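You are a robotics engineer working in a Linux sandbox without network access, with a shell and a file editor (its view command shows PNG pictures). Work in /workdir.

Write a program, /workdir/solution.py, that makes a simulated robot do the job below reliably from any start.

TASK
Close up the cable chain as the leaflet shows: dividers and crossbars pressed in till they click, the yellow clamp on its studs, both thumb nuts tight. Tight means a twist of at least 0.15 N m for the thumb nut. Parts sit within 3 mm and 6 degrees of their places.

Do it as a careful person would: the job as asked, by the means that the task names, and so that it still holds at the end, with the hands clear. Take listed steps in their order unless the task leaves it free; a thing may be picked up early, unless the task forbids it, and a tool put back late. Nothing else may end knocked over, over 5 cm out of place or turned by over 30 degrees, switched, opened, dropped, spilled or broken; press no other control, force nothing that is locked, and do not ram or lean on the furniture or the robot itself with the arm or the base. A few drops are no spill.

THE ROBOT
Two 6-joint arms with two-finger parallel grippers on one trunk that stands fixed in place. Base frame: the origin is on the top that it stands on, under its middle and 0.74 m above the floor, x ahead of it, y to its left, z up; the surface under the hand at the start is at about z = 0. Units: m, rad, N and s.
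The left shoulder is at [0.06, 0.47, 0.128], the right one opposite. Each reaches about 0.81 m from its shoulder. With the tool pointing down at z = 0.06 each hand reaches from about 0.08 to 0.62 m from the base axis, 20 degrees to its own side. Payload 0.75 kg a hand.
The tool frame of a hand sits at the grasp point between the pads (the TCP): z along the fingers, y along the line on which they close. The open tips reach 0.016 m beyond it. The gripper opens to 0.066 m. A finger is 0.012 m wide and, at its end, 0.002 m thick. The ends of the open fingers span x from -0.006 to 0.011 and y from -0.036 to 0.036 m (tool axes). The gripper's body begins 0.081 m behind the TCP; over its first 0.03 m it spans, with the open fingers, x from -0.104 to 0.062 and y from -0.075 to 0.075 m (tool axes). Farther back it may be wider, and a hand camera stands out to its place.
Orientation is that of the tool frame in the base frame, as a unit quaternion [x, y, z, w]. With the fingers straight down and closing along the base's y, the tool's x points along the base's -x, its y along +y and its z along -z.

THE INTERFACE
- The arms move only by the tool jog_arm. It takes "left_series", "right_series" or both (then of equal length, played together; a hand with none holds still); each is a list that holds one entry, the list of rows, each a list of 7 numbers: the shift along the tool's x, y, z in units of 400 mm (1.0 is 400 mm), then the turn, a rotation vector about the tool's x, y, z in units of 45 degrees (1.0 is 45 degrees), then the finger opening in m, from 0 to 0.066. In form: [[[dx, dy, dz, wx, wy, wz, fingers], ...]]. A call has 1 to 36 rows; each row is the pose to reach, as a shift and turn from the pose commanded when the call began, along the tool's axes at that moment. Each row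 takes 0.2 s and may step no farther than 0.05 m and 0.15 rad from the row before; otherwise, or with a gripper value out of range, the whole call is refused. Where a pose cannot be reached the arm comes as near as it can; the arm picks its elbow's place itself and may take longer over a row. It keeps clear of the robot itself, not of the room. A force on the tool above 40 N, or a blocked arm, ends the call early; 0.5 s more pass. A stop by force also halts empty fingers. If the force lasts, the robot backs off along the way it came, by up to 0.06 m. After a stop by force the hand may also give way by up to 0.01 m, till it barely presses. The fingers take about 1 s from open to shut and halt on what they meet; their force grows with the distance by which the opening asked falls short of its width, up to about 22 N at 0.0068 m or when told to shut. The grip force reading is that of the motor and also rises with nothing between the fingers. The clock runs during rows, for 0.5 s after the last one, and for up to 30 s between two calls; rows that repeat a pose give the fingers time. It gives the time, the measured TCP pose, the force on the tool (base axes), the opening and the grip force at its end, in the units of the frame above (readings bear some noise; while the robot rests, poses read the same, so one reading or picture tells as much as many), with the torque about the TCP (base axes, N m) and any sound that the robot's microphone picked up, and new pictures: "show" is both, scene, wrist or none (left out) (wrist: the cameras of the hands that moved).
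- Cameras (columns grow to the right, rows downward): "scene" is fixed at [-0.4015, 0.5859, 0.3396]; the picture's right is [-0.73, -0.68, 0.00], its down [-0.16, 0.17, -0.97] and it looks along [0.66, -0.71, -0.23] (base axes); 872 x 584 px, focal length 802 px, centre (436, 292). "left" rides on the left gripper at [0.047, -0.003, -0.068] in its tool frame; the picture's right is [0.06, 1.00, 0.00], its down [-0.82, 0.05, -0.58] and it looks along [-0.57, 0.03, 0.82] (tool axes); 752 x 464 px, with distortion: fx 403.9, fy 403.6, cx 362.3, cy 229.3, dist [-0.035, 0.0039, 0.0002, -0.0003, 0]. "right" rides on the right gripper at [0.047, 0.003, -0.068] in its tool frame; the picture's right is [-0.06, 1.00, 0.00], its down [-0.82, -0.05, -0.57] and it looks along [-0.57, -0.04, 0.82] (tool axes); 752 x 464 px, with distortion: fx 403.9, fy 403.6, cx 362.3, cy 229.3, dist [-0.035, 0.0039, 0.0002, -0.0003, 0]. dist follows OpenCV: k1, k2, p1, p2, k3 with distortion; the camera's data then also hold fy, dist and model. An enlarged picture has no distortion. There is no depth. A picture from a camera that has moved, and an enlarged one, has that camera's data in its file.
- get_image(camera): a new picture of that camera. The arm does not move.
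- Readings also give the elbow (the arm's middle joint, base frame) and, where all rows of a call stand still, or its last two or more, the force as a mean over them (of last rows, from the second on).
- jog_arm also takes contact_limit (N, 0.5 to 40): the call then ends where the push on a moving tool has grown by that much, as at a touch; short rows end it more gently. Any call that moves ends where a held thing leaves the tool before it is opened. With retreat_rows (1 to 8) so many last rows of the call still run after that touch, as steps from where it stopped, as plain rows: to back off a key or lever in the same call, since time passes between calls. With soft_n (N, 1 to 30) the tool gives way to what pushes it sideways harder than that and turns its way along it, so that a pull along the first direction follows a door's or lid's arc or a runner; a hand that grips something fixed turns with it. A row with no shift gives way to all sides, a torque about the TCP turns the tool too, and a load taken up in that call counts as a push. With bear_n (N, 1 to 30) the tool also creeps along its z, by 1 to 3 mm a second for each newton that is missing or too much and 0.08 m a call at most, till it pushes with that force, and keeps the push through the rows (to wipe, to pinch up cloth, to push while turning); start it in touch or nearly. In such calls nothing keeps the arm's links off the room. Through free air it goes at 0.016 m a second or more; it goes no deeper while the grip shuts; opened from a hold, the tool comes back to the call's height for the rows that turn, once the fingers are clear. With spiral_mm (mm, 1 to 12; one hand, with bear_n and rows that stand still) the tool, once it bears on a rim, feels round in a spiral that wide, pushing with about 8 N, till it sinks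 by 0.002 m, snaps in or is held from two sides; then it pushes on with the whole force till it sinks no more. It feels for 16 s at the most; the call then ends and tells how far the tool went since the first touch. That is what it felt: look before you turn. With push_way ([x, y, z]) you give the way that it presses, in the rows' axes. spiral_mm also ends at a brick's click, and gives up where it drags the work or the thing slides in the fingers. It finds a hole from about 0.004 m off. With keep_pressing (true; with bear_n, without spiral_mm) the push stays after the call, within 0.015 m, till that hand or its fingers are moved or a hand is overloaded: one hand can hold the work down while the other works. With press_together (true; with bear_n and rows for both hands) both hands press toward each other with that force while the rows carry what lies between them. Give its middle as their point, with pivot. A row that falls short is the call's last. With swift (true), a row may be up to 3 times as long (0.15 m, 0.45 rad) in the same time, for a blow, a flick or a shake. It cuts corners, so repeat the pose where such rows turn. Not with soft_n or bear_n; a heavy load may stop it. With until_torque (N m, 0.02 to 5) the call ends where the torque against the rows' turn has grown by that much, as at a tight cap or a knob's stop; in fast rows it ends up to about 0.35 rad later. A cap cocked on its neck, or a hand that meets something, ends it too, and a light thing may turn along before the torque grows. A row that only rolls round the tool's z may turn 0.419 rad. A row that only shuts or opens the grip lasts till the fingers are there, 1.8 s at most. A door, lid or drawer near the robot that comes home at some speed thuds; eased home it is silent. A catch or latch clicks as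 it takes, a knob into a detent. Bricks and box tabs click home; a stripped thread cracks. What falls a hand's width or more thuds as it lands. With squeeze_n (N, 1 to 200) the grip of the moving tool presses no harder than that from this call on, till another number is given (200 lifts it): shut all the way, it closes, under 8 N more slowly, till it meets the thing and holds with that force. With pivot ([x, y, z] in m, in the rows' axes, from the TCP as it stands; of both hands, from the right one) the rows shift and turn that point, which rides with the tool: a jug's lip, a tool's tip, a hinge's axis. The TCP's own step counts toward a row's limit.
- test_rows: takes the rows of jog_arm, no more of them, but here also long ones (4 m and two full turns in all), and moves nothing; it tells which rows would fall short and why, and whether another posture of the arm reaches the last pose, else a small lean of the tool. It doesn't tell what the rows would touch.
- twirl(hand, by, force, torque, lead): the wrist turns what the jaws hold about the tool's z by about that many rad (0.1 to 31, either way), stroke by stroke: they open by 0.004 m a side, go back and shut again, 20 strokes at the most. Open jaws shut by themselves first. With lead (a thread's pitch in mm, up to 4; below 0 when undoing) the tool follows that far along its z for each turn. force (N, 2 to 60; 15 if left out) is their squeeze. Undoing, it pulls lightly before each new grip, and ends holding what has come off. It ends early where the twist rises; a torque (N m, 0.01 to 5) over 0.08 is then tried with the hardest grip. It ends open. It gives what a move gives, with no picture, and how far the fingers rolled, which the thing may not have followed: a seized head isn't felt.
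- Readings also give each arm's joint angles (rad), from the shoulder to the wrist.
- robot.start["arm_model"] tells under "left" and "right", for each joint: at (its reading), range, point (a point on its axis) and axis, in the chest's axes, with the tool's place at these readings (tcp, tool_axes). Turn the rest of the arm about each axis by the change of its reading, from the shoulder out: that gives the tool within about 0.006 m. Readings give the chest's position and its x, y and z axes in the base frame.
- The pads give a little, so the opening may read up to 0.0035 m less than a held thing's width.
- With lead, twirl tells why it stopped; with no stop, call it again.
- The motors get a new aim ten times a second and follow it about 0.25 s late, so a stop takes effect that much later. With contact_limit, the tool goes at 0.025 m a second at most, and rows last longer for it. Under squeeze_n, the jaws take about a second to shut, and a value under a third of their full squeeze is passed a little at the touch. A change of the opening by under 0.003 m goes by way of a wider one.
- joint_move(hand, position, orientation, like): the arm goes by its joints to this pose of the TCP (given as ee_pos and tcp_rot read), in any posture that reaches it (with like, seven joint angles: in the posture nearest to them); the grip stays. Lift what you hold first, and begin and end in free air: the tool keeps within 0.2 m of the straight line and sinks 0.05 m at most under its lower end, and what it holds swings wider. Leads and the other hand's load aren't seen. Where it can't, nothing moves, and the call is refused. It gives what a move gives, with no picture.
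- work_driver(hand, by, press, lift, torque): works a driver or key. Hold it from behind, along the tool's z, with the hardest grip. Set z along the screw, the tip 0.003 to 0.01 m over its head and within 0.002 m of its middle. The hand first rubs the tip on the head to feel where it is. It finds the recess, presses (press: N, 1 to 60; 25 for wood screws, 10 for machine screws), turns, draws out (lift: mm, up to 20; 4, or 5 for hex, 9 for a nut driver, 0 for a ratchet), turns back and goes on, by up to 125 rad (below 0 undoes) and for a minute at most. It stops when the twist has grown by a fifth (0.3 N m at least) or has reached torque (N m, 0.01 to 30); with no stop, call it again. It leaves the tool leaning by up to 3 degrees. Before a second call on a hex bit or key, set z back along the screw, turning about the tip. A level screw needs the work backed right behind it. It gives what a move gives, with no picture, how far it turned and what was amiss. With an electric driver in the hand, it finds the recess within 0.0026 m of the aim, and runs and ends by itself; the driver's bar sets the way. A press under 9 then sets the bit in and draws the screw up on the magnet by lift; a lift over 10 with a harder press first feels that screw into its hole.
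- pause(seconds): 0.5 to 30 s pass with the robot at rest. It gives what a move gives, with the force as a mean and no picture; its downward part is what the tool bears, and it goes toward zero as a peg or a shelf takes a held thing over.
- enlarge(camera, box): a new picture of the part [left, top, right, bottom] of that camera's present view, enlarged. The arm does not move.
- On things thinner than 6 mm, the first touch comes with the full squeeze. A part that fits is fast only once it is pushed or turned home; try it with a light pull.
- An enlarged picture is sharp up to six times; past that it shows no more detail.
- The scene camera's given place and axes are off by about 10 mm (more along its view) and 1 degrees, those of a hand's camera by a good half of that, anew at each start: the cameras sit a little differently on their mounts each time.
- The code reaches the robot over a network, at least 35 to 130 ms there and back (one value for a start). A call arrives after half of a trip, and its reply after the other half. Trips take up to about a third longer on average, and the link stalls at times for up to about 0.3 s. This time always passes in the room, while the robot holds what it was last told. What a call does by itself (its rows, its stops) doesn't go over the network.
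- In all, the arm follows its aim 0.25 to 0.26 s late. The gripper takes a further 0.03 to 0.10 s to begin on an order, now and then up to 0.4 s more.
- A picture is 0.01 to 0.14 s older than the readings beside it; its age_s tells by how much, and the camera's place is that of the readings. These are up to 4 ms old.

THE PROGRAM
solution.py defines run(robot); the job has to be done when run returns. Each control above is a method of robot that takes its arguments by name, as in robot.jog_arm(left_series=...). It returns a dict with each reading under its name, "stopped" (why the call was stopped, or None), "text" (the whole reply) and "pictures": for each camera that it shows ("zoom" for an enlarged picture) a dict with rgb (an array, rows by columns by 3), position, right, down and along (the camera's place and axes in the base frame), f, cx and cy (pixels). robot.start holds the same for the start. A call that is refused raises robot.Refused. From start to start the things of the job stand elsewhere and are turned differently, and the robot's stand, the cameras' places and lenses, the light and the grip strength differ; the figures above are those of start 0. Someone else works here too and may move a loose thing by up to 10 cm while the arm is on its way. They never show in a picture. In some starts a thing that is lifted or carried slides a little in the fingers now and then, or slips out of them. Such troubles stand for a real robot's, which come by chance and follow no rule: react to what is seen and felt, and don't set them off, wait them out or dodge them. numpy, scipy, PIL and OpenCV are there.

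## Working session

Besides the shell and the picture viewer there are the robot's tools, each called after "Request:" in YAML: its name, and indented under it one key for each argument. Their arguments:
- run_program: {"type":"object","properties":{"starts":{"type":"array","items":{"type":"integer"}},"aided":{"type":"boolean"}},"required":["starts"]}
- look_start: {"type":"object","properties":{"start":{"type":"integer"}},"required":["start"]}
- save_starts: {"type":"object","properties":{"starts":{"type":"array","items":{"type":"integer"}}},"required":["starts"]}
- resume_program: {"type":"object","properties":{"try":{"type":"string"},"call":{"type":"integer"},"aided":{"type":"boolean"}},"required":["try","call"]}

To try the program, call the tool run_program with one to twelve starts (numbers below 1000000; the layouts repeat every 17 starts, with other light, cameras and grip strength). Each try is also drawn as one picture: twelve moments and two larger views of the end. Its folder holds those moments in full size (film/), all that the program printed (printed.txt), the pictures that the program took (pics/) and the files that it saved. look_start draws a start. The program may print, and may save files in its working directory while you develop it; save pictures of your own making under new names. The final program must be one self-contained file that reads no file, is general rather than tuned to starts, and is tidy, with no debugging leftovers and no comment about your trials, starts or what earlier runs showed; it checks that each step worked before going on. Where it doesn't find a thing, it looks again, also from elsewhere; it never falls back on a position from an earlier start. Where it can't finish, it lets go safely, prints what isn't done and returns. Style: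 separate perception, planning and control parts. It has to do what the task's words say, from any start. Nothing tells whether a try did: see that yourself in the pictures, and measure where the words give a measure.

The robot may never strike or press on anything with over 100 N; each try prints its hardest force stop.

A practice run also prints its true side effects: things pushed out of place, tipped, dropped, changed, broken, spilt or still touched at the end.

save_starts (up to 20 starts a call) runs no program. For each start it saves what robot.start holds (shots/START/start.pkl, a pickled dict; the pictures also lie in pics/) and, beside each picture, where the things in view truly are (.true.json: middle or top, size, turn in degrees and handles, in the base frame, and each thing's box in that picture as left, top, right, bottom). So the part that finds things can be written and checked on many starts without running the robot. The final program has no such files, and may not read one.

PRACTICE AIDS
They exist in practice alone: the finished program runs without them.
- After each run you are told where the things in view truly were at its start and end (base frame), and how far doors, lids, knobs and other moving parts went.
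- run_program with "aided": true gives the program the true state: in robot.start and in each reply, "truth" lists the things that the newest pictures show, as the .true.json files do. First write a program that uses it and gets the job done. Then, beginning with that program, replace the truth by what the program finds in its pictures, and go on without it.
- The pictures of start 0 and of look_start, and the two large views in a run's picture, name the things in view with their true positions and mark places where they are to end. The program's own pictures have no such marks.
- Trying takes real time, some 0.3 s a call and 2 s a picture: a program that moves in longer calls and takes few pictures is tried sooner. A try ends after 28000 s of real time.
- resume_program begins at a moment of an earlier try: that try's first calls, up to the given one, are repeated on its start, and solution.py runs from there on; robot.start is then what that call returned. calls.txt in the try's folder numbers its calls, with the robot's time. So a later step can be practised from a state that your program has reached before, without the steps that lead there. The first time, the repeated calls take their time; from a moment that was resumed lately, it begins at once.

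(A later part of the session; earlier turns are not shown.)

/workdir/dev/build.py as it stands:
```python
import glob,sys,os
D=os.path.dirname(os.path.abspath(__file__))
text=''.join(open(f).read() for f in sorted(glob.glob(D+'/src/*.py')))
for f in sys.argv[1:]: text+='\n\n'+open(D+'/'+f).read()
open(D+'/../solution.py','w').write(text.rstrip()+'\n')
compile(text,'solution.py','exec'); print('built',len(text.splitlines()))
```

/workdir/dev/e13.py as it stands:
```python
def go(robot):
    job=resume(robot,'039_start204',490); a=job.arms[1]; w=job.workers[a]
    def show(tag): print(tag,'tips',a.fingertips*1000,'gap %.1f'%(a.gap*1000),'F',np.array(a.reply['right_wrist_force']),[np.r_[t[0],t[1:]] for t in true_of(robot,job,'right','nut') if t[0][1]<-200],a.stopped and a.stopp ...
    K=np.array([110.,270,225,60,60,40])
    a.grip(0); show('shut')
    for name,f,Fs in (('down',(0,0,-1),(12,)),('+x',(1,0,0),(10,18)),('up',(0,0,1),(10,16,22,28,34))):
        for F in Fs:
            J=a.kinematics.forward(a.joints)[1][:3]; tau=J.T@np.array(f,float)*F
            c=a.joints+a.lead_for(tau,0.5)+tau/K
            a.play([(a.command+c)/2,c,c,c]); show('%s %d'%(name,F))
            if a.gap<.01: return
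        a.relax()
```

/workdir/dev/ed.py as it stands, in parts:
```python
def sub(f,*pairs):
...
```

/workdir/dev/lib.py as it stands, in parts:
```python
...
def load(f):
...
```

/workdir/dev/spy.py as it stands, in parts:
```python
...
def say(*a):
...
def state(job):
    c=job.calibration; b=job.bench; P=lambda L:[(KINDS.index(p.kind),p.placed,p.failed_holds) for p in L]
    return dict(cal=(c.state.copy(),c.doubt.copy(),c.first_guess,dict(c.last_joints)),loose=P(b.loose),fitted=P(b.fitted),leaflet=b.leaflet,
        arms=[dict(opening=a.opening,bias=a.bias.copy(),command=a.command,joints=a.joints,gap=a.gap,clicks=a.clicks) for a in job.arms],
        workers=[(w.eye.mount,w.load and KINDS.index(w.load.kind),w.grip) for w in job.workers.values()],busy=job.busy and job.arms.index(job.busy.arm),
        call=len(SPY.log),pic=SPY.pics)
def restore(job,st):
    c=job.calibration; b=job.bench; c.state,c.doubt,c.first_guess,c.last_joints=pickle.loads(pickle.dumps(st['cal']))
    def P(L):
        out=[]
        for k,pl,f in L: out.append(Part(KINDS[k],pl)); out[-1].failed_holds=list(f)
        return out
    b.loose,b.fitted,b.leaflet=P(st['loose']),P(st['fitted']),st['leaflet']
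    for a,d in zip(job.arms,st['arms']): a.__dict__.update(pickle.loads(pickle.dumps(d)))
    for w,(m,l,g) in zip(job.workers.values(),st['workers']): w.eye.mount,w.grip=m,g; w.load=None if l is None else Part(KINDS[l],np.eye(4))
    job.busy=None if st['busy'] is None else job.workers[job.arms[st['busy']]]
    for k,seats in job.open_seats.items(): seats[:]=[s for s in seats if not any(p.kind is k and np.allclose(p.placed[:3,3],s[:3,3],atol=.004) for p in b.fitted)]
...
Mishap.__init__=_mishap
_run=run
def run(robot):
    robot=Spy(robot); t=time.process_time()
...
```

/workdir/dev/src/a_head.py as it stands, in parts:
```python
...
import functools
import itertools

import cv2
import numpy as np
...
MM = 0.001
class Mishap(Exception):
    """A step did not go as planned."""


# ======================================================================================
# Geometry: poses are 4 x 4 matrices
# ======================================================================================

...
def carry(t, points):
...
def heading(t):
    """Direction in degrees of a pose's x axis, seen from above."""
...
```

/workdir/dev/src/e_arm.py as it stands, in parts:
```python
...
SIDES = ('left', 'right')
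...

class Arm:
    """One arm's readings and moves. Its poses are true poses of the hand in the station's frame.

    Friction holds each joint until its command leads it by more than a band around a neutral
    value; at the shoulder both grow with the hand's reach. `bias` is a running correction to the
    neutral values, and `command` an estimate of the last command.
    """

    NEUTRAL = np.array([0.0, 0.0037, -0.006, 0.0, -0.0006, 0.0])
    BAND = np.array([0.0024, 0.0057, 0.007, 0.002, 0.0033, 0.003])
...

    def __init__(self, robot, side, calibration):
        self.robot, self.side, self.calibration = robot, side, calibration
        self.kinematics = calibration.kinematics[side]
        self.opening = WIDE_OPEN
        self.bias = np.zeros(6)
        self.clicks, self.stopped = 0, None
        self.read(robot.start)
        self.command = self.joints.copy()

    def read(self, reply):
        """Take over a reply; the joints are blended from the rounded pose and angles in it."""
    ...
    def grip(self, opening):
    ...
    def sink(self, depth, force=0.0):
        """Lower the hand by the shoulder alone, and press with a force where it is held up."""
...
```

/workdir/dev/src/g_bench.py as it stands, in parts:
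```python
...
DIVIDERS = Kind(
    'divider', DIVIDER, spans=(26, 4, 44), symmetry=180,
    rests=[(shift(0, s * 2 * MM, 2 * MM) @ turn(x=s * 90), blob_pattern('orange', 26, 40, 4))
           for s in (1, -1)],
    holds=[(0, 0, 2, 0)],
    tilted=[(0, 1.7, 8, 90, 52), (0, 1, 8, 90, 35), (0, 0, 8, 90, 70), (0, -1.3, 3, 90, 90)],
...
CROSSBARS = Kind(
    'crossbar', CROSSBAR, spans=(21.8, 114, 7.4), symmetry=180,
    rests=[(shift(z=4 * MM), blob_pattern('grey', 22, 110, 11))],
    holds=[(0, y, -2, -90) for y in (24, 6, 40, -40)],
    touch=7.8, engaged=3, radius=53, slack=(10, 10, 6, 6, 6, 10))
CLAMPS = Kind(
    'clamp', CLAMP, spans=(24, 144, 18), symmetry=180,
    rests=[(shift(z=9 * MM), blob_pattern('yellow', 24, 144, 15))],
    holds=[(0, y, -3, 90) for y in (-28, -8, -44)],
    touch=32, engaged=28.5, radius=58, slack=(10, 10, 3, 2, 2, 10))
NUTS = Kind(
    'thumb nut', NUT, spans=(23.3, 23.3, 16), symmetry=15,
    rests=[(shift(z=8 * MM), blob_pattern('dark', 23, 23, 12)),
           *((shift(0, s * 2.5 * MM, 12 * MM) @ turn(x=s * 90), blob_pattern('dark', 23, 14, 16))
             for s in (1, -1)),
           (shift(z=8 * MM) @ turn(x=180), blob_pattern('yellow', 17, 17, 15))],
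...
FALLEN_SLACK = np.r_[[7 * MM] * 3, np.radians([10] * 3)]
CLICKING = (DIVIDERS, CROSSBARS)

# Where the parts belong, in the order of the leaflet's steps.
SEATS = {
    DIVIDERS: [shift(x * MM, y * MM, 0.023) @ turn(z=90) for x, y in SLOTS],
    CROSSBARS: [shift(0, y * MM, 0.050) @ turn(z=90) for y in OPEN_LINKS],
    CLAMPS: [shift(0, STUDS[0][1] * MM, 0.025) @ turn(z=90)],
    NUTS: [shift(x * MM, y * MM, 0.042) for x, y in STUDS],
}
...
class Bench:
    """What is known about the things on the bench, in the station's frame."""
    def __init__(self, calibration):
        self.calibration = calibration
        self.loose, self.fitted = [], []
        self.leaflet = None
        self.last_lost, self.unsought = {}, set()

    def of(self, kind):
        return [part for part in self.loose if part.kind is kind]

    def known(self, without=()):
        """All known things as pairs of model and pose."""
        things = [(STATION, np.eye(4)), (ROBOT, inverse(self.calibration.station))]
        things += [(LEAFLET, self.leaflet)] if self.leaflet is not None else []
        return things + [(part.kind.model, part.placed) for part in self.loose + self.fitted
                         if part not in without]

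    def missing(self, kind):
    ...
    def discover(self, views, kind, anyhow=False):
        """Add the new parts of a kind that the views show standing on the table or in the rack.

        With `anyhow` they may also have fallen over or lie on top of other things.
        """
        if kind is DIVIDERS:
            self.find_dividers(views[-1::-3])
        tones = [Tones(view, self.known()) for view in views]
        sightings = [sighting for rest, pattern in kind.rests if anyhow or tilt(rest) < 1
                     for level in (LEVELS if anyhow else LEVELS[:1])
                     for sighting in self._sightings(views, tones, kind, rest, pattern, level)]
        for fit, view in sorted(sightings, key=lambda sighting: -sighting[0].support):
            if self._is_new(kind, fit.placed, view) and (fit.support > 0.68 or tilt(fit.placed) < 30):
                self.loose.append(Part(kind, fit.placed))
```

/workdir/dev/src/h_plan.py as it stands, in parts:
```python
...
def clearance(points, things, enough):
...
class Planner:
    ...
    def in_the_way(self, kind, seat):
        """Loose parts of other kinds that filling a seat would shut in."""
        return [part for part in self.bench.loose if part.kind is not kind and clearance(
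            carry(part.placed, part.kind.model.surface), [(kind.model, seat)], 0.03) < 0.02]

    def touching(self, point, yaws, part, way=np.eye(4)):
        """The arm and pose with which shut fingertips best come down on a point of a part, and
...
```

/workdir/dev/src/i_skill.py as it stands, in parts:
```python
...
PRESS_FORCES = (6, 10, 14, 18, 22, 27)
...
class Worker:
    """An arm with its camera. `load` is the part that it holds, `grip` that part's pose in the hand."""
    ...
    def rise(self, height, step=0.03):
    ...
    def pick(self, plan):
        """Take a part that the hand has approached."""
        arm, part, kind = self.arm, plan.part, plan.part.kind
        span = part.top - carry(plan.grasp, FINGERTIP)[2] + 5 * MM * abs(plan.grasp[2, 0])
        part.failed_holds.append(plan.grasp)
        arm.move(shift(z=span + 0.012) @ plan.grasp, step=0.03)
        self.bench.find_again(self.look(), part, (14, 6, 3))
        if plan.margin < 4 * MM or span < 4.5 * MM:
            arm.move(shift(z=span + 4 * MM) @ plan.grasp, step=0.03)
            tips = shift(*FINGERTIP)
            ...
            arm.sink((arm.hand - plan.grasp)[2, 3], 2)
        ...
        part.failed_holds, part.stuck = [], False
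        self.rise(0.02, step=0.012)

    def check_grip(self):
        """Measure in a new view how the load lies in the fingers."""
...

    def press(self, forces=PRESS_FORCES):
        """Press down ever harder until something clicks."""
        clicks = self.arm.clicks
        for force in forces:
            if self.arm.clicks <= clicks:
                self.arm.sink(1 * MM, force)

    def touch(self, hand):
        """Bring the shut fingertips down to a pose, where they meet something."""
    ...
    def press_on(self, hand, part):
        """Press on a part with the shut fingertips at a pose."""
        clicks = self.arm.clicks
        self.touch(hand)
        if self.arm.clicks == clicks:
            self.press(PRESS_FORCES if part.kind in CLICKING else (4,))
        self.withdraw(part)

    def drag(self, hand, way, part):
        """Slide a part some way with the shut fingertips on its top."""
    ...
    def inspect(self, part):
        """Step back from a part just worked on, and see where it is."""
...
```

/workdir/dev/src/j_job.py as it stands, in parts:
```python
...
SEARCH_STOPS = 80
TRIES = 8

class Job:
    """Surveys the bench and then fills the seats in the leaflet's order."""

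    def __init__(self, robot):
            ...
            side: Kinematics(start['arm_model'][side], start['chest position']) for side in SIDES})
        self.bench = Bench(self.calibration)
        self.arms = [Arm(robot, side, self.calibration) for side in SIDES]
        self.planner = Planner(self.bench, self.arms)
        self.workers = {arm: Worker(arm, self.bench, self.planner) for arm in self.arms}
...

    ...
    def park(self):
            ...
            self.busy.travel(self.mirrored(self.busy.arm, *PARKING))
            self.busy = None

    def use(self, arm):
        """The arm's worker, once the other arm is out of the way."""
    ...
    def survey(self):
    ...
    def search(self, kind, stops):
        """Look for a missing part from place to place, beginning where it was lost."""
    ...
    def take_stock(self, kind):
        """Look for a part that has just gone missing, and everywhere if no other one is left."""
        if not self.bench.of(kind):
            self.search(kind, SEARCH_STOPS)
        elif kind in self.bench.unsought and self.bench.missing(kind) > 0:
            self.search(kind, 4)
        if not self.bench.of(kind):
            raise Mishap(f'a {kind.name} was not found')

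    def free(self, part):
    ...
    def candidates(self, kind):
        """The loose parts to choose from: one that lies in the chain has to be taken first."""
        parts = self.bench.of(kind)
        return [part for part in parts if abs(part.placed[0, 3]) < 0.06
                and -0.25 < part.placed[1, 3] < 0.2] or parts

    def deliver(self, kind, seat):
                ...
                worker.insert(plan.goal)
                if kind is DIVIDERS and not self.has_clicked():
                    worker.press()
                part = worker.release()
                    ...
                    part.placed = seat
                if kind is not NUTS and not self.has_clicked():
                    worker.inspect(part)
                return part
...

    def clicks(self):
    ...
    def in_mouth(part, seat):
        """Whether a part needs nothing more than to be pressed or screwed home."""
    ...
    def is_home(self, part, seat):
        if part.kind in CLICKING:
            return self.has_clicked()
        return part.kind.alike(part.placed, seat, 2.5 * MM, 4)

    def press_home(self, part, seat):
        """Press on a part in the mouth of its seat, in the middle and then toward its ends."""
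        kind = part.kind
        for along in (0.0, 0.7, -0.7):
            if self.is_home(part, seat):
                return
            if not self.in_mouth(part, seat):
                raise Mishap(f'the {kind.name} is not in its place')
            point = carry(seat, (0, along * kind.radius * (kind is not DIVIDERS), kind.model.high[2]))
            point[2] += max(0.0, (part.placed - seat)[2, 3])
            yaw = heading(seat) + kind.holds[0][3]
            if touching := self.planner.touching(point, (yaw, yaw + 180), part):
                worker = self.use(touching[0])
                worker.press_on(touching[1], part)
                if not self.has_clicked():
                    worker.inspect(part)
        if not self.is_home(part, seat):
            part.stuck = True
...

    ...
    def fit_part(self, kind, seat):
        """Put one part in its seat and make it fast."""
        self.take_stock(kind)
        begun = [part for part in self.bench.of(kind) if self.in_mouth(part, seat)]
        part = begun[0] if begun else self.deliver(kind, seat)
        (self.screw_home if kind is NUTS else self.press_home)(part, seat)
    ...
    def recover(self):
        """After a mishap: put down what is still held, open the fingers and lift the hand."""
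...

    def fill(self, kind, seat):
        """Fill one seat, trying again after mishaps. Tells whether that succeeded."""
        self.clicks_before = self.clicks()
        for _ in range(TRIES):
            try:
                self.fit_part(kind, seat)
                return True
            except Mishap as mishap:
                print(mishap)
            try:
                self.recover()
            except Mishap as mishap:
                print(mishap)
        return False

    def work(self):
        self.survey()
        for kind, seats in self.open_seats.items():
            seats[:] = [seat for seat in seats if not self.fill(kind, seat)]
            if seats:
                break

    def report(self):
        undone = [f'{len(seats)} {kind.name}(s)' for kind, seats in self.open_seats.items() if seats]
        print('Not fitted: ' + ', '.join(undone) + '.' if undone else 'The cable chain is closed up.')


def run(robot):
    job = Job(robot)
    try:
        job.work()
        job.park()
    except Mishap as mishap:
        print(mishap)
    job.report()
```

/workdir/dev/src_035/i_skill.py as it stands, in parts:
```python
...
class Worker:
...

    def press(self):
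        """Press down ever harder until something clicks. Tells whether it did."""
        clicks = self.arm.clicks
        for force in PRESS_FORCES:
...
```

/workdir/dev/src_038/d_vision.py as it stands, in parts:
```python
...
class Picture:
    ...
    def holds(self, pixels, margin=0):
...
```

Request:
resume_program:
  try: "039_start204"
  call: 490
  aided: true

```text
start 204: the program ran to its end; ended at 786 s after 12 calls; force stops 0; side effects: none; picture: runs/042_start204/film.png
truly, at the start (base frame, m): hose clamp middle [0.254, -0.441, 0.009], turned -126.0 degrees; hose divider middle [0.205, 0.085, 0.026], turned 0.0 degrees; hose divider middle [0.205, 0.041, 0.026], turned 0.0 degrees; hose divider middle [0.205, -0.003, 0.026], turned 0.0 degrees; hose divider middle [0.205, -0.047, 0.026], turned 0.0 degrees; hose divider middle [0.205, -0.091, 0.026], turned 0.0 degrees; hose divider middle [0.205, -0.135, 0.026], turned 0.0 degrees; crossbar middle [0.136, 0.229, 0.004], turned 34.0 degrees; crossbar middle [0.216, 0.307, 0.012], turned 2.0 degrees; crossbar middle [0.26, 0.23, 0.009], turned -2.0 degrees; crossbar middle [0.352, 0.308, 0.012], turned -1.0 degrees; crossbar middle [0.43, 0.242, 0.009], turned 2.0 degrees; thumb nut middle [0.453, -0.04, 0.008], turned 101.0 degrees; thumb nut middle [0.411, -0.265, 0.009], turned -167.0 degrees; cable chain leaflet middle [0.596, -0.009, 0.133], turned -87.0 degrees
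truly, at the end (base frame, m): hose clamp middle [0.355, -0.24, 0.025], turned -89.0 degrees; hose divider middle [0.372, 0.065, 0.023], turned -90.0 degrees; hose divider middle [0.338, 0.065, 0.023], turned 90.0 degrees; hose divider middle [0.338, -0.175, 0.023], turned -90.0 degrees; hose divider middle [0.372, -0.055, 0.023], turned 90.0 degrees; hose divider middle [0.338, -0.055, 0.023], turned 90.0 degrees; hose divider middle [0.372, -0.175, 0.023], turned 90.0 degrees; crossbar middle [0.355, -0.115, 0.05], turned -90.0 degrees; crossbar middle [0.355, 0.065, 0.05], turned -90.0 degrees; crossbar middle [0.355, 0.005, 0.05], turned -90.0 degrees; crossbar middle [0.355, -0.055, 0.05], turned 90.0 degrees; crossbar middle [0.355, -0.175, 0.05], turned -90.0 degrees; thumb nut middle [0.411, -0.265, 0.009], turned -167.0 degrees; cable chain leaflet middle [0.596, -0.009, 0.133], turned -87.0 degrees
shut tips [  57.2 -241.6    8.2] gap 23.0 F [ 1.7  0.9 -0.5] [array([  49.3, -239.1,    7.7, -167. ,    0. ])] None
down 12 tips [  57.3 -241.5    7.8] gap 23.0 F [ 0.1 -0.5 14.8] [array([  49.3, -239.1,    7.7, -167. ,    0. ])] None
+x 10 tips [  57.6 -241.     7.6] gap 23.2 F [-18.4  -2.8   0. ] [array([  49.3, -239.1,    7.7, -167. ,    0. ])] None
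+x 18 tips [  83.2 -248.3   10.7] gap 0.0 F [-0.2 -0.5 -0.7] [array([  49.3, -239.1,    7.7, -167. ,    0. ])] stopped in row 4 (right hand): the held thing left
calls 12 pics 4 cpu 0
```

```bash
cd /workdir/dev; sed -i "s/('+x',(1,0,0),(10,18)),//" e13.py; python3 build.py spy.py res.py e13.py
```

```text
built 2265
```

Request:
resume_program:
  try: "039_start204"
  call: 490
  aided: true

```text
start 204: the program ran to its end; ended at 789 s after 16 calls; force stops 0; side effects: none; picture: runs/043_start204/film.png
truly, at the start (base frame, m): hose clamp middle [0.254, -0.441, 0.009], turned -126.0 degrees; hose divider middle [0.205, 0.085, 0.026], turned 0.0 degrees; hose divider middle [0.205, 0.041, 0.026], turned 0.0 degrees; hose divider middle [0.205, -0.003, 0.026], turned 0.0 degrees; hose divider middle [0.205, -0.047, 0.026], turned 0.0 degrees; hose divider middle [0.205, -0.091, 0.026], turned 0.0 degrees; hose divider middle [0.205, -0.135, 0.026], turned 0.0 degrees; crossbar middle [0.136, 0.229, 0.004], turned 34.0 degrees; crossbar middle [0.216, 0.307, 0.012], turned 2.0 degrees; crossbar middle [0.26, 0.23, 0.009], turned -2.0 degrees; crossbar middle [0.352, 0.308, 0.012], turned -1.0 degrees; crossbar middle [0.43, 0.242, 0.009], turned 2.0 degrees; thumb nut middle [0.453, -0.04, 0.008], turned 101.0 degrees; thumb nut middle [0.411, -0.265, 0.009], turned -167.0 degrees; cable chain leaflet middle [0.596, -0.009, 0.133], turned -87.0 degrees
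truly, at the end (base frame, m): hose clamp middle [0.355, -0.24, 0.025], turned -89.0 degrees; hose divider middle [0.372, 0.065, 0.023], turned -90.0 degrees; hose divider middle [0.338, 0.065, 0.023], turned 90.0 degrees; hose divider middle [0.338, -0.175, 0.023], turned -90.0 degrees; hose divider middle [0.372, -0.055, 0.023], turned 90.0 degrees; hose divider middle [0.338, -0.055, 0.023], turned 90.0 degrees; crossbar middle [0.355, -0.115, 0.05], turned -90.0 degrees; crossbar middle [0.355, 0.065, 0.05], turned -90.0 degrees; crossbar middle [0.355, 0.005, 0.05], turned -90.0 degrees; crossbar middle [0.355, -0.055, 0.05], turned 90.0 degrees; crossbar middle [0.355, -0.175, 0.05], turned -90.0 degrees; thumb nut middle [0.453, -0.04, 0.008], turned 101.0 degrees; thumb nut middle [0.411, -0.265, 0.009], turned -167.0 degrees; cable chain leaflet middle [0.596, -0.009, 0.133], turned -87.0 degrees
shut tips [  57.2 -241.6    8.2] gap 23.0 F [ 1.7  0.9 -0.5] [array([  49.3, -239.1,    7.7, -167. ,    0. ])] None
down 12 tips [  57.3 -241.5    7.8] gap 23.0 F [ 0.1 -0.5 14.8] [array([  49.3, -239.1,    7.7, -167. ,    0. ])] None
up 10 tips [  57.4 -241.4    7.7] gap 23.0 F [ -3.   -1.4 -14.3] [array([  49.3, -239.1,    7.7, -167. ,    0. ])] None
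up 16 tips [  57.2 -241.2    8.6] gap 23.0 F [ -4.3  -3.2 -17.7] [array([  49.3, -239.1,    7.7, -167. ,    0. ])] None
up 22 tips [  56.8 -241.    12.5] gap 23.0 F [ -2.2  -3.9 -18.1] [array([  49.3, -239.1,    7.7, -167. ,    0. ])] None
up 28 tips [  61.8 -231.4   34.7] gap 0.0 F [ 1.8 -0.5 -1. ] [array([  49.3, -239.1,    7.7, -167. ,    0. ])] stopped in row 4 (right hand): the held thing left
calls 16 pics 6 cpu 0
```

```bash
cd /workdir/dev; cat src/f_find.py; cat ed.py; grep -n "clicks" src/*.py spy.py res.py ev.py; grep -n -B3 -A3 "left the tool" ../runs/0{35_start158,37_start186,39_start204,39_start208}/trace.txt | grep -E "left the tool|approach|picked|move" | cut -c1-170 | head -30
```

```text
# ======================================================================================
# Perception: the hand cameras, and finding things by their colours
# ======================================================================================

# A colour's warmth, greenness and lightness, taken from its logarithm and counted from the
# table's, hardly depend on light and camera. A tone is a range for each of the three.
TONE_AXES = np.array([[1, 0, -1], [-0.5, 1, -0.5], LUMINANCE]).T
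TONES = {
    'table': ((-0.12, 0.1), (-0.05, 0.08), (-0.7, 0.4)),
    'grey': ((-0.05, 0.12), (-0.22, -0.06), (0.05, 1.0)),
    'dark': ((-0.06, 0.14), (-0.22, -0.06), (-1.6, -0.12)),
    'yellow': ((0.45, 3.0), (0.07, 1.0), (-0.9, 1.0)),
    'orange': ((0.65, 3.0), (-0.33, 0.05), (-1.0, 0.3)),
    'red': ((0.6, 3.0), (-1.5, -0.35), (-1.4, 0.3)),
    'green': ((-1.0, -0.15), (0.2, 1.0), (-1.0, 0.4)),
    'blue': ((-2.0, -0.45), (-0.4, 0.05), (-1.2, 0.3)),
}

# A chart is a view of the table from straight above, with rows along x and columns along y.
CELL = 2.5 * MM
CHART = np.stack(np.meshgrid(np.arange(-0.5, 0.7, CELL), np.arange(-0.7, 0.7, CELL),
                             indexing='ij'), -1)


def has_tone(colours, tone, margin=0.0):
    low, high = np.transpose(TONES[tone])
    return cv2.inRange(colours, low - margin, high + margin) > 0


class Pattern:
    """How a thing looks from above: rectangles (mm) that should or should not have a tone.

    Each patch is a tone, a weight and its rectangles. A perfect match scores 1.
    """

    def __init__(self, height, yaws, patches):
        self.height, self.yaws, self.patches = height * MM, yaws, patches
        self.tones = {tone for tone, _, _ in patches}
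        farthest = max(np.hypot(*np.abs(area).max(1)) for _, _, areas in patches for area in areas)
        self.radius = int(np.ceil(farthest * MM / CELL))

    def stencils(self, yaw):
        steps = np.arange(-self.radius, self.radius + 1) * CELL / MM
        x, y = np.moveaxis(np.stack(np.meshgrid(steps, steps, indexing='ij'), -1)
                           @ turn(z=yaw)[:2, :2], -1, 0)
        stencils = {tone: np.zeros(x.shape, np.float32) for tone in self.tones}
        for tone, weight, areas in self.patches:
            inside = np.any([(x >= xs[0]) & (x <= xs[1]) & (y >= ys[0]) & (y <= ys[1])
                             for xs, ys in areas], 0)
            stencils[tone] += weight * inside / inside.sum()
        return stencils

    def search(self, charts, least, most=8):
        """Scores and poses on the table of the best matches in charts of each tone."""
        rows, columns = np.nonzero(np.any([chart != 0 for chart in charts.values()], 0))
        if not len(rows):
            return []
        window = np.s_[rows.min():rows.max() + 1, columns.min():columns.max() + 1]
        scores = np.array([sum(cv2.filter2D(charts[tone][window], -1, stencil,
                                            borderType=cv2.BORDER_CONSTANT)
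                               for tone, stencil in self.stencils(yaw).items())
                           for yaw in self.yaws])
        best, places, matches = scores.max(0), CHART[window], []
        while best.max() > least and len(matches) < most:
            cell = np.unravel_index(best.argmax(), best.shape)
            placed = shift(*places[cell]) @ turn(z=self.yaws[scores[:, cell[0], cell[1]].argmax()])
            matches.append((best[cell], placed))
            offsets = np.abs((places - places[cell]) @ placed[:2, :2])
            best[np.all(offsets < (0.018, self.radius * CELL), -1)] = -1
        return matches


def blob_pattern(tone, width, length, height):
    """The pattern of a plain rectangle that stands out from what is around it."""
    x, y, yaws = width / 2, length / 2, range(-90, 90, 10) if width != length else [0]
    rim = [((s * (x + 9) - 3, s * (x + 9) + 3), (-y, y)) for s in (-1, 1)]
    ends = [((-x, x), (s * (y + 9) - 4, s * (y + 9) + 4)) for s in (-1, 1)]
    return Pattern(height, yaws, [(tone, 0.65, [((2 - x, x - 2), (2 - y, y - 2))]),
                                  (tone, -0.25, rim), (tone, -0.1, ends)])


HOSES = (('blue', -34), ('green', 0), ('red', 34))
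STATION_PATTERN = Pattern(20, range(-30, 31, 2), [
    *((tone, 0.2, [(around(x, 12), (-250, 200))]) for tone, x in HOSES),
    *((tone, -0.07, [(around(x, 12), y) for y in ((-310, -255), (205, 260))]) for tone, x in HOSES),
    ('yellow', 0.19, [(around(x, 12), y) for _, x in HOSES for y in ((-272, -252), (202, 222))])])
LEAFLET_PATTERN = Pattern(0, range(-20, 21, 2), [
    ('table', 0.35, [((-20, -2), (-210, 210))]), ('table', -0.45, [((2, 40), (-208, 208))]),
    ('table', 0.2, [((0, 60), y) for y in ((-240, -213), (213, 240))])])


class Eye:
    """A hand's camera. `mount` is the hand's pose in the camera frame."""

    def __init__(self, arm):
        self.arm = arm
        stated = Picture(arm.robot.start['pictures'][arm.side]).stated
        self.mount = inverse(stated) @ arm.kinematics.forward(arm.joints)[0]

    def shoot(self):
        side = self.arm.side
        return View(self, Picture(self.arm.robot.get_image(camera=side)['pictures'][side]))

    def find_mount(self, views):
        """Measure the mount by the outline of the fingers. Tells whether they were recognised."""
        offsets = np.vstack([np.zeros(3), np.eye(3), -np.eye(3)]) * 7 * MM
        best = max((fit_edges(view.picture, fingers_model(view.gap), self.mount,
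                              [8 * MM] * 3 + [0.006] * 3, reaches=(30, 12, 5, 3), spacing=3,
                              ground=self.mount @ shift(z=0.2) @ turn(x=180),
                              start=shift(*offset) @ self.mount)
                    for view in views for offset in offsets), key=lambda fit: fit.count)
        if best.support > 0.5:
            self.mount = best.placed
        return best.support > 0.5


class View:
    """A hand camera's picture. Its poses are in the station's frame as that is known by now.

    `known` is a list of the things known to be there, as pairs of model and pose.
    """

    def __init__(self, eye, picture):
        self.eye, self.picture = eye, picture
        self.joints, self.gap = eye.arm.joints, eye.arm.gap

    @property
    def hand(self):
        return self.eye.arm.hand_at(self.joints)

    @property
    def ground(self):
        """The station's pose in the camera frame."""
        return self.eye.mount @ inverse(self.hand)

    def before_camera(self, known):
        ground = self.ground
        return ([(fingers_model(self.gap), self.eye.mount)]
                + [(model, ground @ placed) for model, placed in known])

    def fit(self, model, guess, slack, known, start=None, **options):
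        """Fit a model to the picture, beginning at `start` or else at the guess."""
        ground = self.ground
        fit = fit_edges(self.picture, model, ground @ guess, slack, self.before_camera(known),
                        None if model is STATION else ground,
                        start=None if start is None else ground @ start, **options)
        return Fit(inverse(ground) @ fit.placed, fit.support, fit.count, fit.doubt)


class Tones:
    """The tones seen in a view, beside those to be expected from what is known."""

    STEP = 2.0

    def __init__(self, view, known):
        picture, self.ground = view.picture, view.ground
        shape = (int(picture.height / self.STEP), int(picture.width / self.STEP))
        self.lens = np.eye(3)
        self.lens[:2] = np.c_[np.diag(picture.focal), picture.centre] / self.STEP
        rays = np.stack([*np.indices(shape)[::-1], np.ones(shape)], -1) @ np.linalg.inv(self.lens).T
        hits = Hits(rays.reshape(-1, 3), view.before_camera(known), self.ground)
        descent = rays @ self.ground[:3, 2]
        self.heights = inverse(self.ground)[2, 3] + descent * hits.depth.reshape(shape)
        blind = (((hits.thing == 0) | (hits.material == MATERIAL['unknown'])).reshape(shape)
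                 | (descent > -0.42 * np.linalg.norm(rays, axis=-1)))
        self.clear = cv2.dilate(blind.astype(np.uint8), np.ones((5, 5))) == 0
        seen = np.log(picture.colours(picture.project(rays)) + 12) @ TONE_AXES
        bare = seen[self.clear & (hits.thing == -1).reshape(shape)]
        table = PALETTE[MATERIAL['table']] @ TONE_AXES
        self.expected = (hits.expected() @ TONE_AXES - table).reshape(seen.shape)
        for spread in ((0.9, 0.11, 1.2), (0.15, 0.05, 0.6), (0.08, 0.04, 0.4)):
            alike = bare[np.all(np.abs(bare - table) < spread, 1)]
            table = np.median(alike, 0) if len(alike) > 50 else table
        self.seen = seen - table

    def chart(self, tone, height):
        """Where a tone shows at a height: 1 if nothing known explains it, -1 where it is plainly
        absent, and 0 where that cannot be told."""
        shown = has_tone(self.seen, tone)
        explained = has_tone(self.expected, tone, 0.06) & (self.heights > 0.5 * MM)
        votes = self.clear * (1.0 * (shown & ~explained) - (~shown & (self.heights < 0.012)))
        cells = np.array([[0, CELL, CHART[0, 0, 0]], [CELL, 0, CHART[0, 0, 1]],
                          [0, 0, height], [0, 0, 1]])
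        return cv2.warpPerspective(votes.astype(np.float32), self.lens @ self.ground[:3] @ cells,
                                   CHART.shape[1::-1], flags=cv2.INTER_LINEAR | cv2.WARP_INVERSE_MAP)

    def charts(self, pattern, raised=0.0):
        return {tone: self.chart(tone, pattern.height + raised) for tone in pattern.tones}
def sub(f,*pairs):
    f='/workdir/dev/src/'+f; s=open(f).read()
    for a,b in zip(pairs[::2],pairs[1::2]):
        assert s.count(a)==1,(f,a,s.count(a)); s=s.replace(a,b)
    open(f,'w').write(s)
src/e_arm.py:148:        self.clicks, self.stopped = 0, None
src/e_arm.py:164:        self.clicks += reply['text'].count('snap') - reply['text'].count('pop')
src/i_skill.py:153:        """Press down ever harder until something clicks."""
src/i_skill.py:154:        clicks = self.arm.clicks
src/i_skill.py:156:            if self.arm.clicks <= clicks:
src/i_skill.py:174:        clicks = self.arm.clicks
src/i_skill.py:176:        if self.arm.clicks == clicks:
src/j_job.py:29:        self.busy, self.clicks_before = None, 0
src/j_job.py:143:    def clicks(self):
src/j_job.py:144:        return sum(arm.clicks for arm in self.arms)
src/j_job.py:148:        return self.clicks() > self.clicks_before
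src/j_job.py:224:        self.clicks_before = self.clicks()
spy.py:33:        arms=[dict(opening=a.opening,bias=a.bias.copy(),command=a.command,joints=a.joints,gap=a.gap,clicks=a.clicks) for a in job.arms],
res.py:9:        c=a.clicks; a.read(now); a.clicks=c; a.opening=0.0 if now[a.side+'_finger_force']>5 else max(a.gap,0.0); a.anchor()
../runs/035_start158/trace.txt-176-[205 319s p57]  picked gap 0.0 [-0.9  0.   0.2  0.  -0.2  0. ]
../runs/035_start158/trace.txt:177:[206 320s p57]    ! stopped in row 1 (left hand): the held thing left the tool; the commanded pose is now the  None
../runs/035_start158/trace.txt:178:[206 320s p57]  MISHAP left arm stopped: stopped in row 1 (left hand): the held thing left the tool; the commanded pose is now the meas
../runs/035_start158/trace.txt-209-[240 369s p65]  picked gap 20.9 [ 0.2 -0.   1.5 -0.  -0.3  0. ]
../runs/035_start158/trace.txt:210:[241 371s p65]    ! stopped in row 9 (left hand): the held thing left the tool; the commanded pose is now the  None
../runs/035_start158/trace.txt:211:[241 371s p65]  MISHAP left arm stopped: stopped in row 9 (left hand): the held thing left the tool; the commanded pose is now the meas
../runs/037_start186/trace.txt-250-[212 312s p46]     move l off [0.9 0.2 0.4] bias [ 2. -1.  2. -1. -2.  2.]
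../runs/037_start186/trace.txt-251-[215 315s p46]     move l off [ 0.1  0.4 -1.4] bias [ 2. -2.  1. -1. -0.  2.]
../runs/037_start186/trace.txt-252-[215 315s p46]  picked gap 0.0 [ 0.2  0.   1.   0.  -0.1  0. ]
../runs/037_start186/trace.txt:253:[216 316s p46]    ! stopped in row 1 (left hand): the held thing left the tool; the commanded pose is now the  None
../runs/037_start186/trace.txt:254:[216 316s p46]  MISHAP left arm stopped: stopped in row 1 (left hand): the held thing left the tool; the commanded pose is now the meas
../runs/037_start186/trace.txt-256-[219 320s p46]     move l off [-1.2 -1.   1.6] bias [ 2.  0.  1. -1. -1.  2.]
../runs/039_start204/trace.txt-196-[172 264s p39]     move l off [-0.2 -0.4 -0.1] bias [ 2.  0. -1. -1.  1.  2.]
../runs/039_start204/trace.txt-197-[172 264s p39]  picked gap 21.1 [-0.6  0.   1.4  0.  -0.   0. ]
../runs/039_start204/trace.txt:199:[173 266s p39]    ! stopped in row 7 (left hand): the held thing left the tool; the commanded pose is now the  None
../runs/039_start204/trace.txt:200:[174 267s p39]  MISHAP left arm stopped in row 7 (left hand): the held thing left the tool; the commanded pose is now the measured one
../runs/039_start204/trace.txt:446:[408 597s p77]    ! stopped in row 4 (right hand): the held thing left the tool; the commanded pose is now the None
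../runs/039_start204/trace.txt:447:[409 598s p77]  MISHAP right arm stopped in row 4 (right hand): the held thing left the tool; the commanded pose is now the measured on
../runs/039_start204/trace.txt-449-[413 602s p77]     move r off [ 1.1 -0.6  3.6] bias [-1. -6. -2. -7.  2.  2.]
../runs/039_start204/trace.txt:503:[460 683s p85]    ! stopped in row 4 (right hand): the held thing left the tool; the commanded pose is now the None
../runs/039_start204/trace.txt:504:[461 683s p85]  MISHAP right arm stopped in row 4 (right hand): the held thing left the tool; the commanded pose is now the measured on
../runs/039_start204/trace.txt-506-[465 688s p85]     move r off [ 0.  -1.2 -2.1] bias [-1.  1.  1.  5.  0. -0.]
../runs/039_start204/trace.txt:536:[478 734s p88]    ! stopped (right hand): the held thing left the tool; the commanded pose is now the measured None
../runs/039_start204/trace.txt-537-[481 738s p88]     move r off [ 0.2 -0.3 -0.3] bias [-0. -2.  1.  3.  1. -1.]
../runs/039_start204/trace.txt-539-[481 738s p88]  approach right cost 10.0 margin 1 final True part [  56.1 -240.1    8.5] yaw 133>75 lean -30
../runs/039_start204/trace.txt:550:[493 780s p90]    ! stopped in row 4 (right hand): the held thing left the tool; the commanded pose is now the None
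../runs/039_start204/trace.txt:551:[494 781s p90]  MISHAP right arm stopped in row 4 (right hand): the held thing left the tool; the commanded pose is now the measured on
../runs/039_start204/trace.txt-553-[498 785s p90]     move r off [ 0.6  0.7 -1.5] bias [ 2. -1. -1.  4.  1. -3.]
../runs/039_start204/trace.txt:582:[512 834s p93]    ! stopped in row 4 (right hand): the held thing left the tool; the commanded pose is now the None
../runs/039_start204/trace.txt:583:[513 835s p93]  MISHAP right arm stopped in row 4 (right hand): the held thing left the tool; the commanded pose is now the measured on
```

```bash
cd /workdir; python3 - <<'E'
import pickle,glob,collections
C=collections.Counter()
for f in glob.glob('runs/03[5-9]*/log.pkl'):
    for n,kw,r in pickle.load(open(f,'rb')):
        if r.get('heard') or 'heard' in r['text']:
            C[(n,repr(r.get('heard')),tuple(l for l in r['text'].split('\n') if 'heard' in l))]+=1
for k,v in C.most_common(): print(v,k)
E
cat dev/ev.py; cat dev/tc.sh
```

```text
236 ('jog_arm', "'snap'", ('heard: snap',))
9 ('jog_arm', "'pop'", ('heard: pop',))
import glob,sys,re
for d in sorted(glob.glob('/workdir/runs/'+sys.argv[1]+'*/')):
    L=open(d+'trace.txt').read().split('\n'); n=int(d[:-1].split('start')[-1]); cur=''; out=[]; ts=[]
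    for l in L:
        if '=====' in l:
            k=l.split('===== ')[1][:3]
            if k!=cur[:3]: ts.append(k+'@'+l.split()[1])
            cur=k+l.split('[')[-1][:-1].replace(' ','')
        if re.search('MISHAP|SEARCH|pop|thud|crack|left the tool|force on|reach|Error|blocked',l): out.append('    '+cur[:14]+' '+re.sub(' +',' ',l)[:150])
        if 'survey' in l: ts.append('missing'+l.split('] [')[1].split(']')[0] if '] [' in l else '')
    print(d.split('/')[-2],'L%d'%(n%17),*ts,'end',[l for l in L if l.startswith('[')][-1].split()[1],open(d+'printed.txt').read().strip().split('\n')[-2][:60]); 
    for o in out[:int(sys.argv[2]) if len(sys.argv)>2 else 8]: print(o)
#!/bin/bash
awk -F'[][ ]' -v a=$2 -v b=$3 '$2>=a && $2<=b' /workdir/runs/$1/trace.txt | grep -v "${4:-sight}" | tr -s ' ' | cut -c1-150
```

```bash
cd /workdir/dev; cp -r src src_039; cat > _e.py <<'E'
from ed import sub
sub('a_head.py','import itertools\n','import itertools\nimport re\n',
'''    """A step did not go as planned."""
''','''    """A step did not go as planned."""


class Impasse(Mishap):
    """A step cannot be done, and trying it again would not help."""
''')
sub('e_arm.py',
'''class Arm:
    """One arm's''','''class Ear:
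    """The sounds of parts that snap in or pop out again."""

    def __init__(self):
        self.sounds, self.mark = [], 0

    def listen(self, reply):
        self.sounds += re.findall('snap|pop', reply.get('heard') or '')

    def await_click(self):
        self.mark = len(self.sounds)

    @property
    def has_clicked(self):
        """Whether the awaited click has come, with no part popping out after it."""
        return self.sounds[self.mark:][-1:] == ['snap']

    @property
    def snapped_in(self):
        return self.sounds.count('snap') - self.sounds.count('pop')


class Arm:
    """One arm's''',
'''    def __init__(self, robot, side, calibration):
        self.robot, self.side, self.calibration = robot, side, calibration
''','''    def __init__(self, robot, side, calibration, ear):
        self.robot, self.side, self.calibration, self.ear = robot, side, calibration, ear
''',
"        self.clicks, self.stopped = 0, None\n","        self.stopped = None\n",
"        self.clicks += reply['text'].count('snap') - reply['text'].count('pop')\n","        self.ear.listen(reply)\n")
sub('g_bench.py',
'''        self.last_lost, self.unsought = {}, set()

    def of(self, kind):
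        return [part for part in self.loose if part.kind is kind]
''','''        self.last_lost, self.unsought = {}, set()
        self.failed_lifts = []

    def of(self, kind):
        return [part for part in self.loose if part.kind is kind]

    def movable(self, kind):
        """The loose parts of a kind, but for one that has stayed behind at lift after lift."""
        return [part for part in self.of(kind) if MOST_LIFTS > sum(
            np.linalg.norm(place - part.placed[:3, 3]) < 4 * MM for place in self.failed_lifts)]
''',
'''CLICKING = (DIVIDERS, CROSSBARS)
''','''CLICKING = (DIVIDERS, CROSSBARS)
MOST_LIFTS = 3
''')
sub('h_plan.py',
'''        return [part for part in self.bench.loose if part.kind is not kind and clearance(
            carry(part.placed, part.kind.model.surface), [(kind.model, seat)], 0.03) < 0.02]
''','''        others = [part for other in SEATS if other is not kind for part in self.bench.movable(other)]
        return [part for part in others if clearance(
            carry(part.placed, part.kind.model.surface), [(kind.model, seat)], 0.03) < 0.02]
''')
sub('i_skill.py',
'''        self.rise(0.02, step=0.012)

    def check_grip''','''        self.bench.failed_lifts.append(part.placed[:3, 3])
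        self.rise(0.02, step=0.012)
        if not self.holds_load:
            raise Mishap(f'the {kind.name} slipped out')
        self.bench.failed_lifts.pop()

    def check_grip''',
'''        clicks = self.arm.clicks
        for force in forces:
            if self.arm.clicks <= clicks:
                self.arm.sink(1 * MM, force)
''','''        for force in forces:
            if not self.arm.ear.has_clicked:
                self.arm.sink(1 * MM, force)
''',
'''        clicks = self.arm.clicks
        self.touch(hand)
        if self.arm.clicks == clicks:
            self.press(PRESS_FORCES if part.kind in CLICKING else (4,))
''','''        self.touch(hand)
        if part.kind in CLICKING:
            self.press()
        else:
            self.arm.sink(1 * MM, 4)
''',
'''    def press(self, forces=PRESS_FORCES):
        """Press down ever harder until something clicks."""
        for force in forces:''','''    def press(self):
        """Press down ever harder until something clicks."""
        for force in PRESS_FORCES:''')
sub('j_job.py',
'''        self.bench = Bench(self.calibration)
        self.arms = [Arm(robot, side, self.calibration) for side in SIDES]
''','''        self.bench, self.ear = Bench(self.calibration), Ear()
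        self.arms = [Arm(robot, side, self.calibration, self.ear) for side in SIDES]
''',
"        self.busy, self.clicks_before = None, 0\n","        self.busy = None\n",
'''        if not self.bench.of(kind):
            self.search(kind, SEARCH_STOPS)
        elif kind in self.bench.unsought and self.bench.missing(kind) > 0:
            self.search(kind, 4)
        if not self.bench.of(kind):
            raise Mishap(f'a {kind.name} was not found')
''','''        if self.bench.missing(kind) > 0 and not self.bench.movable(kind):
            self.search(kind, SEARCH_STOPS)
        elif self.bench.missing(kind) > 0 and kind in self.bench.unsought:
            self.search(kind, 4)
        if not self.bench.movable(kind):
            raise Impasse(f'a {kind.name} ' + ('is held fast' if self.bench.of(kind) else 'was not found'))
''',
'''        parts = self.bench.of(kind)
        return [part for part in parts if abs(part.placed[0, 3]) < 0.06
                and -0.25 < part.placed[1, 3] < 0.2] or parts
''','''        parts = self.bench.movable(kind)
        return [part for part in parts if kind in CLICKING and abs(part.placed[0, 3]) < 0.06
                and -0.25 < part.placed[1, 3] < 0.2] or parts
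''',
'''                if kind is DIVIDERS and not self.has_clicked():
''','''                if kind is DIVIDERS:
''',
'''                if kind is not NUTS and not self.has_clicked():
''','''                if kind is not NUTS and not self.ear.has_clicked:
''',
'''    def clicks(self):
        return sum(arm.clicks for arm in self.arms)

    def has_clicked(self):
        """Whether a part has snapped in, and stayed in, since the work on this seat began."""
        return self.clicks() > self.clicks_before

''','',
'''            return self.has_clicked()
''','''            return self.ear.has_clicked
''',
'''    def press_home(self, part, seat):
        """Press on a part in the mouth of its seat, in the middle and then toward its ends."""
        kind = part.kind
        for along in (0.0, 0.7, -0.7):
            if self.is_home(part, seat):
                return
            if not self.in_mouth(part, seat):
                raise Mishap(f'the {kind.name} is not in its place')
            point = carry(seat, (0, along * kind.radius * (kind is not DIVIDERS), kind.model.high[2]))
            point[2] += max(0.0, (part.placed - seat)[2, 3])
            yaw = heading(seat) + kind.holds[0][3]
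            if touching := self.planner.touching(point, (yaw, yaw + 180), part):
                worker = self.use(touching[0])
                worker.press_on(touching[1], part)
                if not self.has_clicked():
                    worker.inspect(part)
''','''    def press_at(self, part, seat, along=0.0):
        """Press once on a part in its seat, some share of the way from its middle to an end."""
        kind = part.kind
        point = carry(seat, (0, along * kind.radius * (kind is not DIVIDERS), kind.model.high[2]))
        point[2] += max(0.0, (part.placed - seat)[2, 3])
        yaw = heading(seat) + kind.holds[0][3]
        arm, hand = self.planner.touching(point, (yaw, yaw + 180), part) or (None, None)
        if arm:
            self.use(arm).press_on(hand, part)
        return arm

    def press_home(self, part, seat):
        """Press on a part in the mouth of its seat, in the middle and then toward its ends."""
        kind = part.kind
        for along in (0.0, 0.7, -0.7):
            if self.is_home(part, seat):
                return
            if not self.in_mouth(part, seat):
                raise Mishap(f'the {kind.name} is not in its place')
            if self.press_at(part, seat, along) and not self.ear.has_clicked:
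                self.busy.inspect(part)
''',
'''        begun = [part for part in self.bench.of(kind) if self.in_mouth(part, seat)]
''','''        begun = [part for part in self.bench.of(kind) if self.in_mouth(part, seat)]
''',
'''    def fill(self, kind, seat):
        """Fill one seat, trying again after mishaps. Tells whether that succeeded."""
        self.clicks_before = self.clicks()
        for _ in range(TRIES):
            try:
                self.fit_part(kind, seat)
                return True
            except Mishap as mishap:
                print(mishap)
            try:
                self.recover()
            except Mishap as mishap:
                print(mishap)
        return False

    def work(self):
        self.survey()
        for kind, seats in self.open_seats.items():
            seats[:] = [seat for seat in seats if not self.fill(kind, seat)]
            if seats:
                break
''','''    def persist(self, step, *arguments):
        """Do a step, trying again after mishaps. Tells whether that succeeded."""
        self.ear.await_click()
        for _ in range(TRIES):
            mishap = attempt(step, *arguments)
            if mishap is None or isinstance(mishap, Impasse):
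                return mishap is None
            attempt(self.recover)
        return False

    def has_popped(self):
        """Whether fewer parts were heard to snap in and stay than have been fitted."""
        return self.ear.snapped_in < sum(part.kind in CLICKING for part in self.bench.fitted)

    def work(self):
        self.survey()
        for kind, seats in self.open_seats.items():
            seats[:] = [seat for seat in seats if not self.persist(self.fit_part, kind, seat)]
            for part in self.bench.fitted:
                if part.kind is kind and kind in CLICKING and self.has_popped():
                    self.persist(self.press_at, part, part.placed)
            if seats:
                break
''',
'''        print('Not fitted: ' + ', '.join(undone) + '.' if undone else 'The cable chain is closed up.')


def run(robot):
    job = Job(robot)
    try:
        job.work()
        job.park()
    except Mishap as mishap:
        print(mishap)
    job.report()''','''        undone += ['a part that popped out again'] * self.has_popped()
        print('Not fitted: ' + ', '.join(undone) + '.' if undone else 'The cable chain is closed up.')


def run(robot):
    job = Job(robot)
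    attempt(job.work)
    job.persist(job.park)
    job.report()''',
'''class Job:
''','''def attempt(step, *arguments):
    """Do a step. Gives what went wrong, or None; a ValueError is a sum that had no solution."""
    try:
        step(*arguments)
    except (Mishap, ValueError) as mishap:
        print(mishap)
        return mishap
    return None


class Job:
''')
E
python3 _e.py; python3 - <<'E'
import re
s=open('/workdir/dev/spy.py').read()
s=s.replace(",gap=a.gap,clicks=a.clicks)",",gap=a.gap)").replace("call=len(SPY.log),pic=SPY.pics)","sounds=list(job.ear.sounds),call=len(SPY.log),pic=SPY.pics)")
s=s.replace("    for a,d in zip(job.arms,st['arms'])","    job.ear.sounds[:]=st.get('sounds',['snap']*sum(p.kind in CLICKING for p in b.fitted))\n    for a,d in zip(job.arms,st['arms'])")
s=s.replace("_run=run\n","_attempt=attempt\ndef attempt(step,*a):\n    r=_attempt(step,*a)\n    if isinstance(r,ValueError): say('ValueError',''.join(traceback.format_exception(r)))\n    return r\n_run=run\n")
open('/workdir/dev/spy.py','w').write(s)
s=open('/workdir/dev/res.py').read()
s=s.replace("c=a.clicks; a.read(now); a.clicks=c;","a.read({**now,'heard':None});")
open('/workdir/dev/res.py','w').write(s)
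E
python3 build.py spy.py m1.py; cat m1.py; grep -n "\.read(" src/*.py; python3 - <<'E'
import pickle,glob
L=pickle.load(open('/workdir/runs/039_start208/log.pkl','rb'))
for n,kw,r in L:
    if n=='get_image': print(r); break
E
```

```text
built 2293
TRIES=4
SEARCH_STOPS=12
src/e_arm.py:171:        self.read(robot.start)
src/e_arm.py:259:            self.read(control(**arguments))
{'stopped': None, 'text': 'taken', 'taken': '', 'shown': ['left']}
```

```bash
cd /workdir/dev; cat > d1.py <<'E'
import random
TRIES=8; SEARCH_STOPS=12; LIMIT=1500
PLAN={DIVIDERS:{0:0.0,2:0.35,4:0.85}}
_travel=Worker.travel
def travel(w,hand):
    if w.load:
        k=w.load.kind; n=sum(p.kind is k for p in w.bench.fitted)
        if n in PLAN.get(k,{}):
            f=PLAN[k].pop(n); a=w.arm
            if f>0:
                h=a.hand.copy(); h[:3,3]+=f*(hand-h)[:3,3]; h[2,3]=max(hand[2,3],.11); _travel(w,h)
            a.grip(a.gap+.012); a.grip(0.0); say(' DROPPED at',a.fingertips*1000); raise Mishap('dropped')
    return _travel(w,hand)
Worker.travel=travel
def go(robot):
    job=Job(robot)
    for k in (CROSSBARS,CLAMPS,NUTS): job.open_seats[k]=[]
    job.work(); job.park(); job.report()
E
python3 build.py spy.py d1.py
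```

```text
built 2309
```

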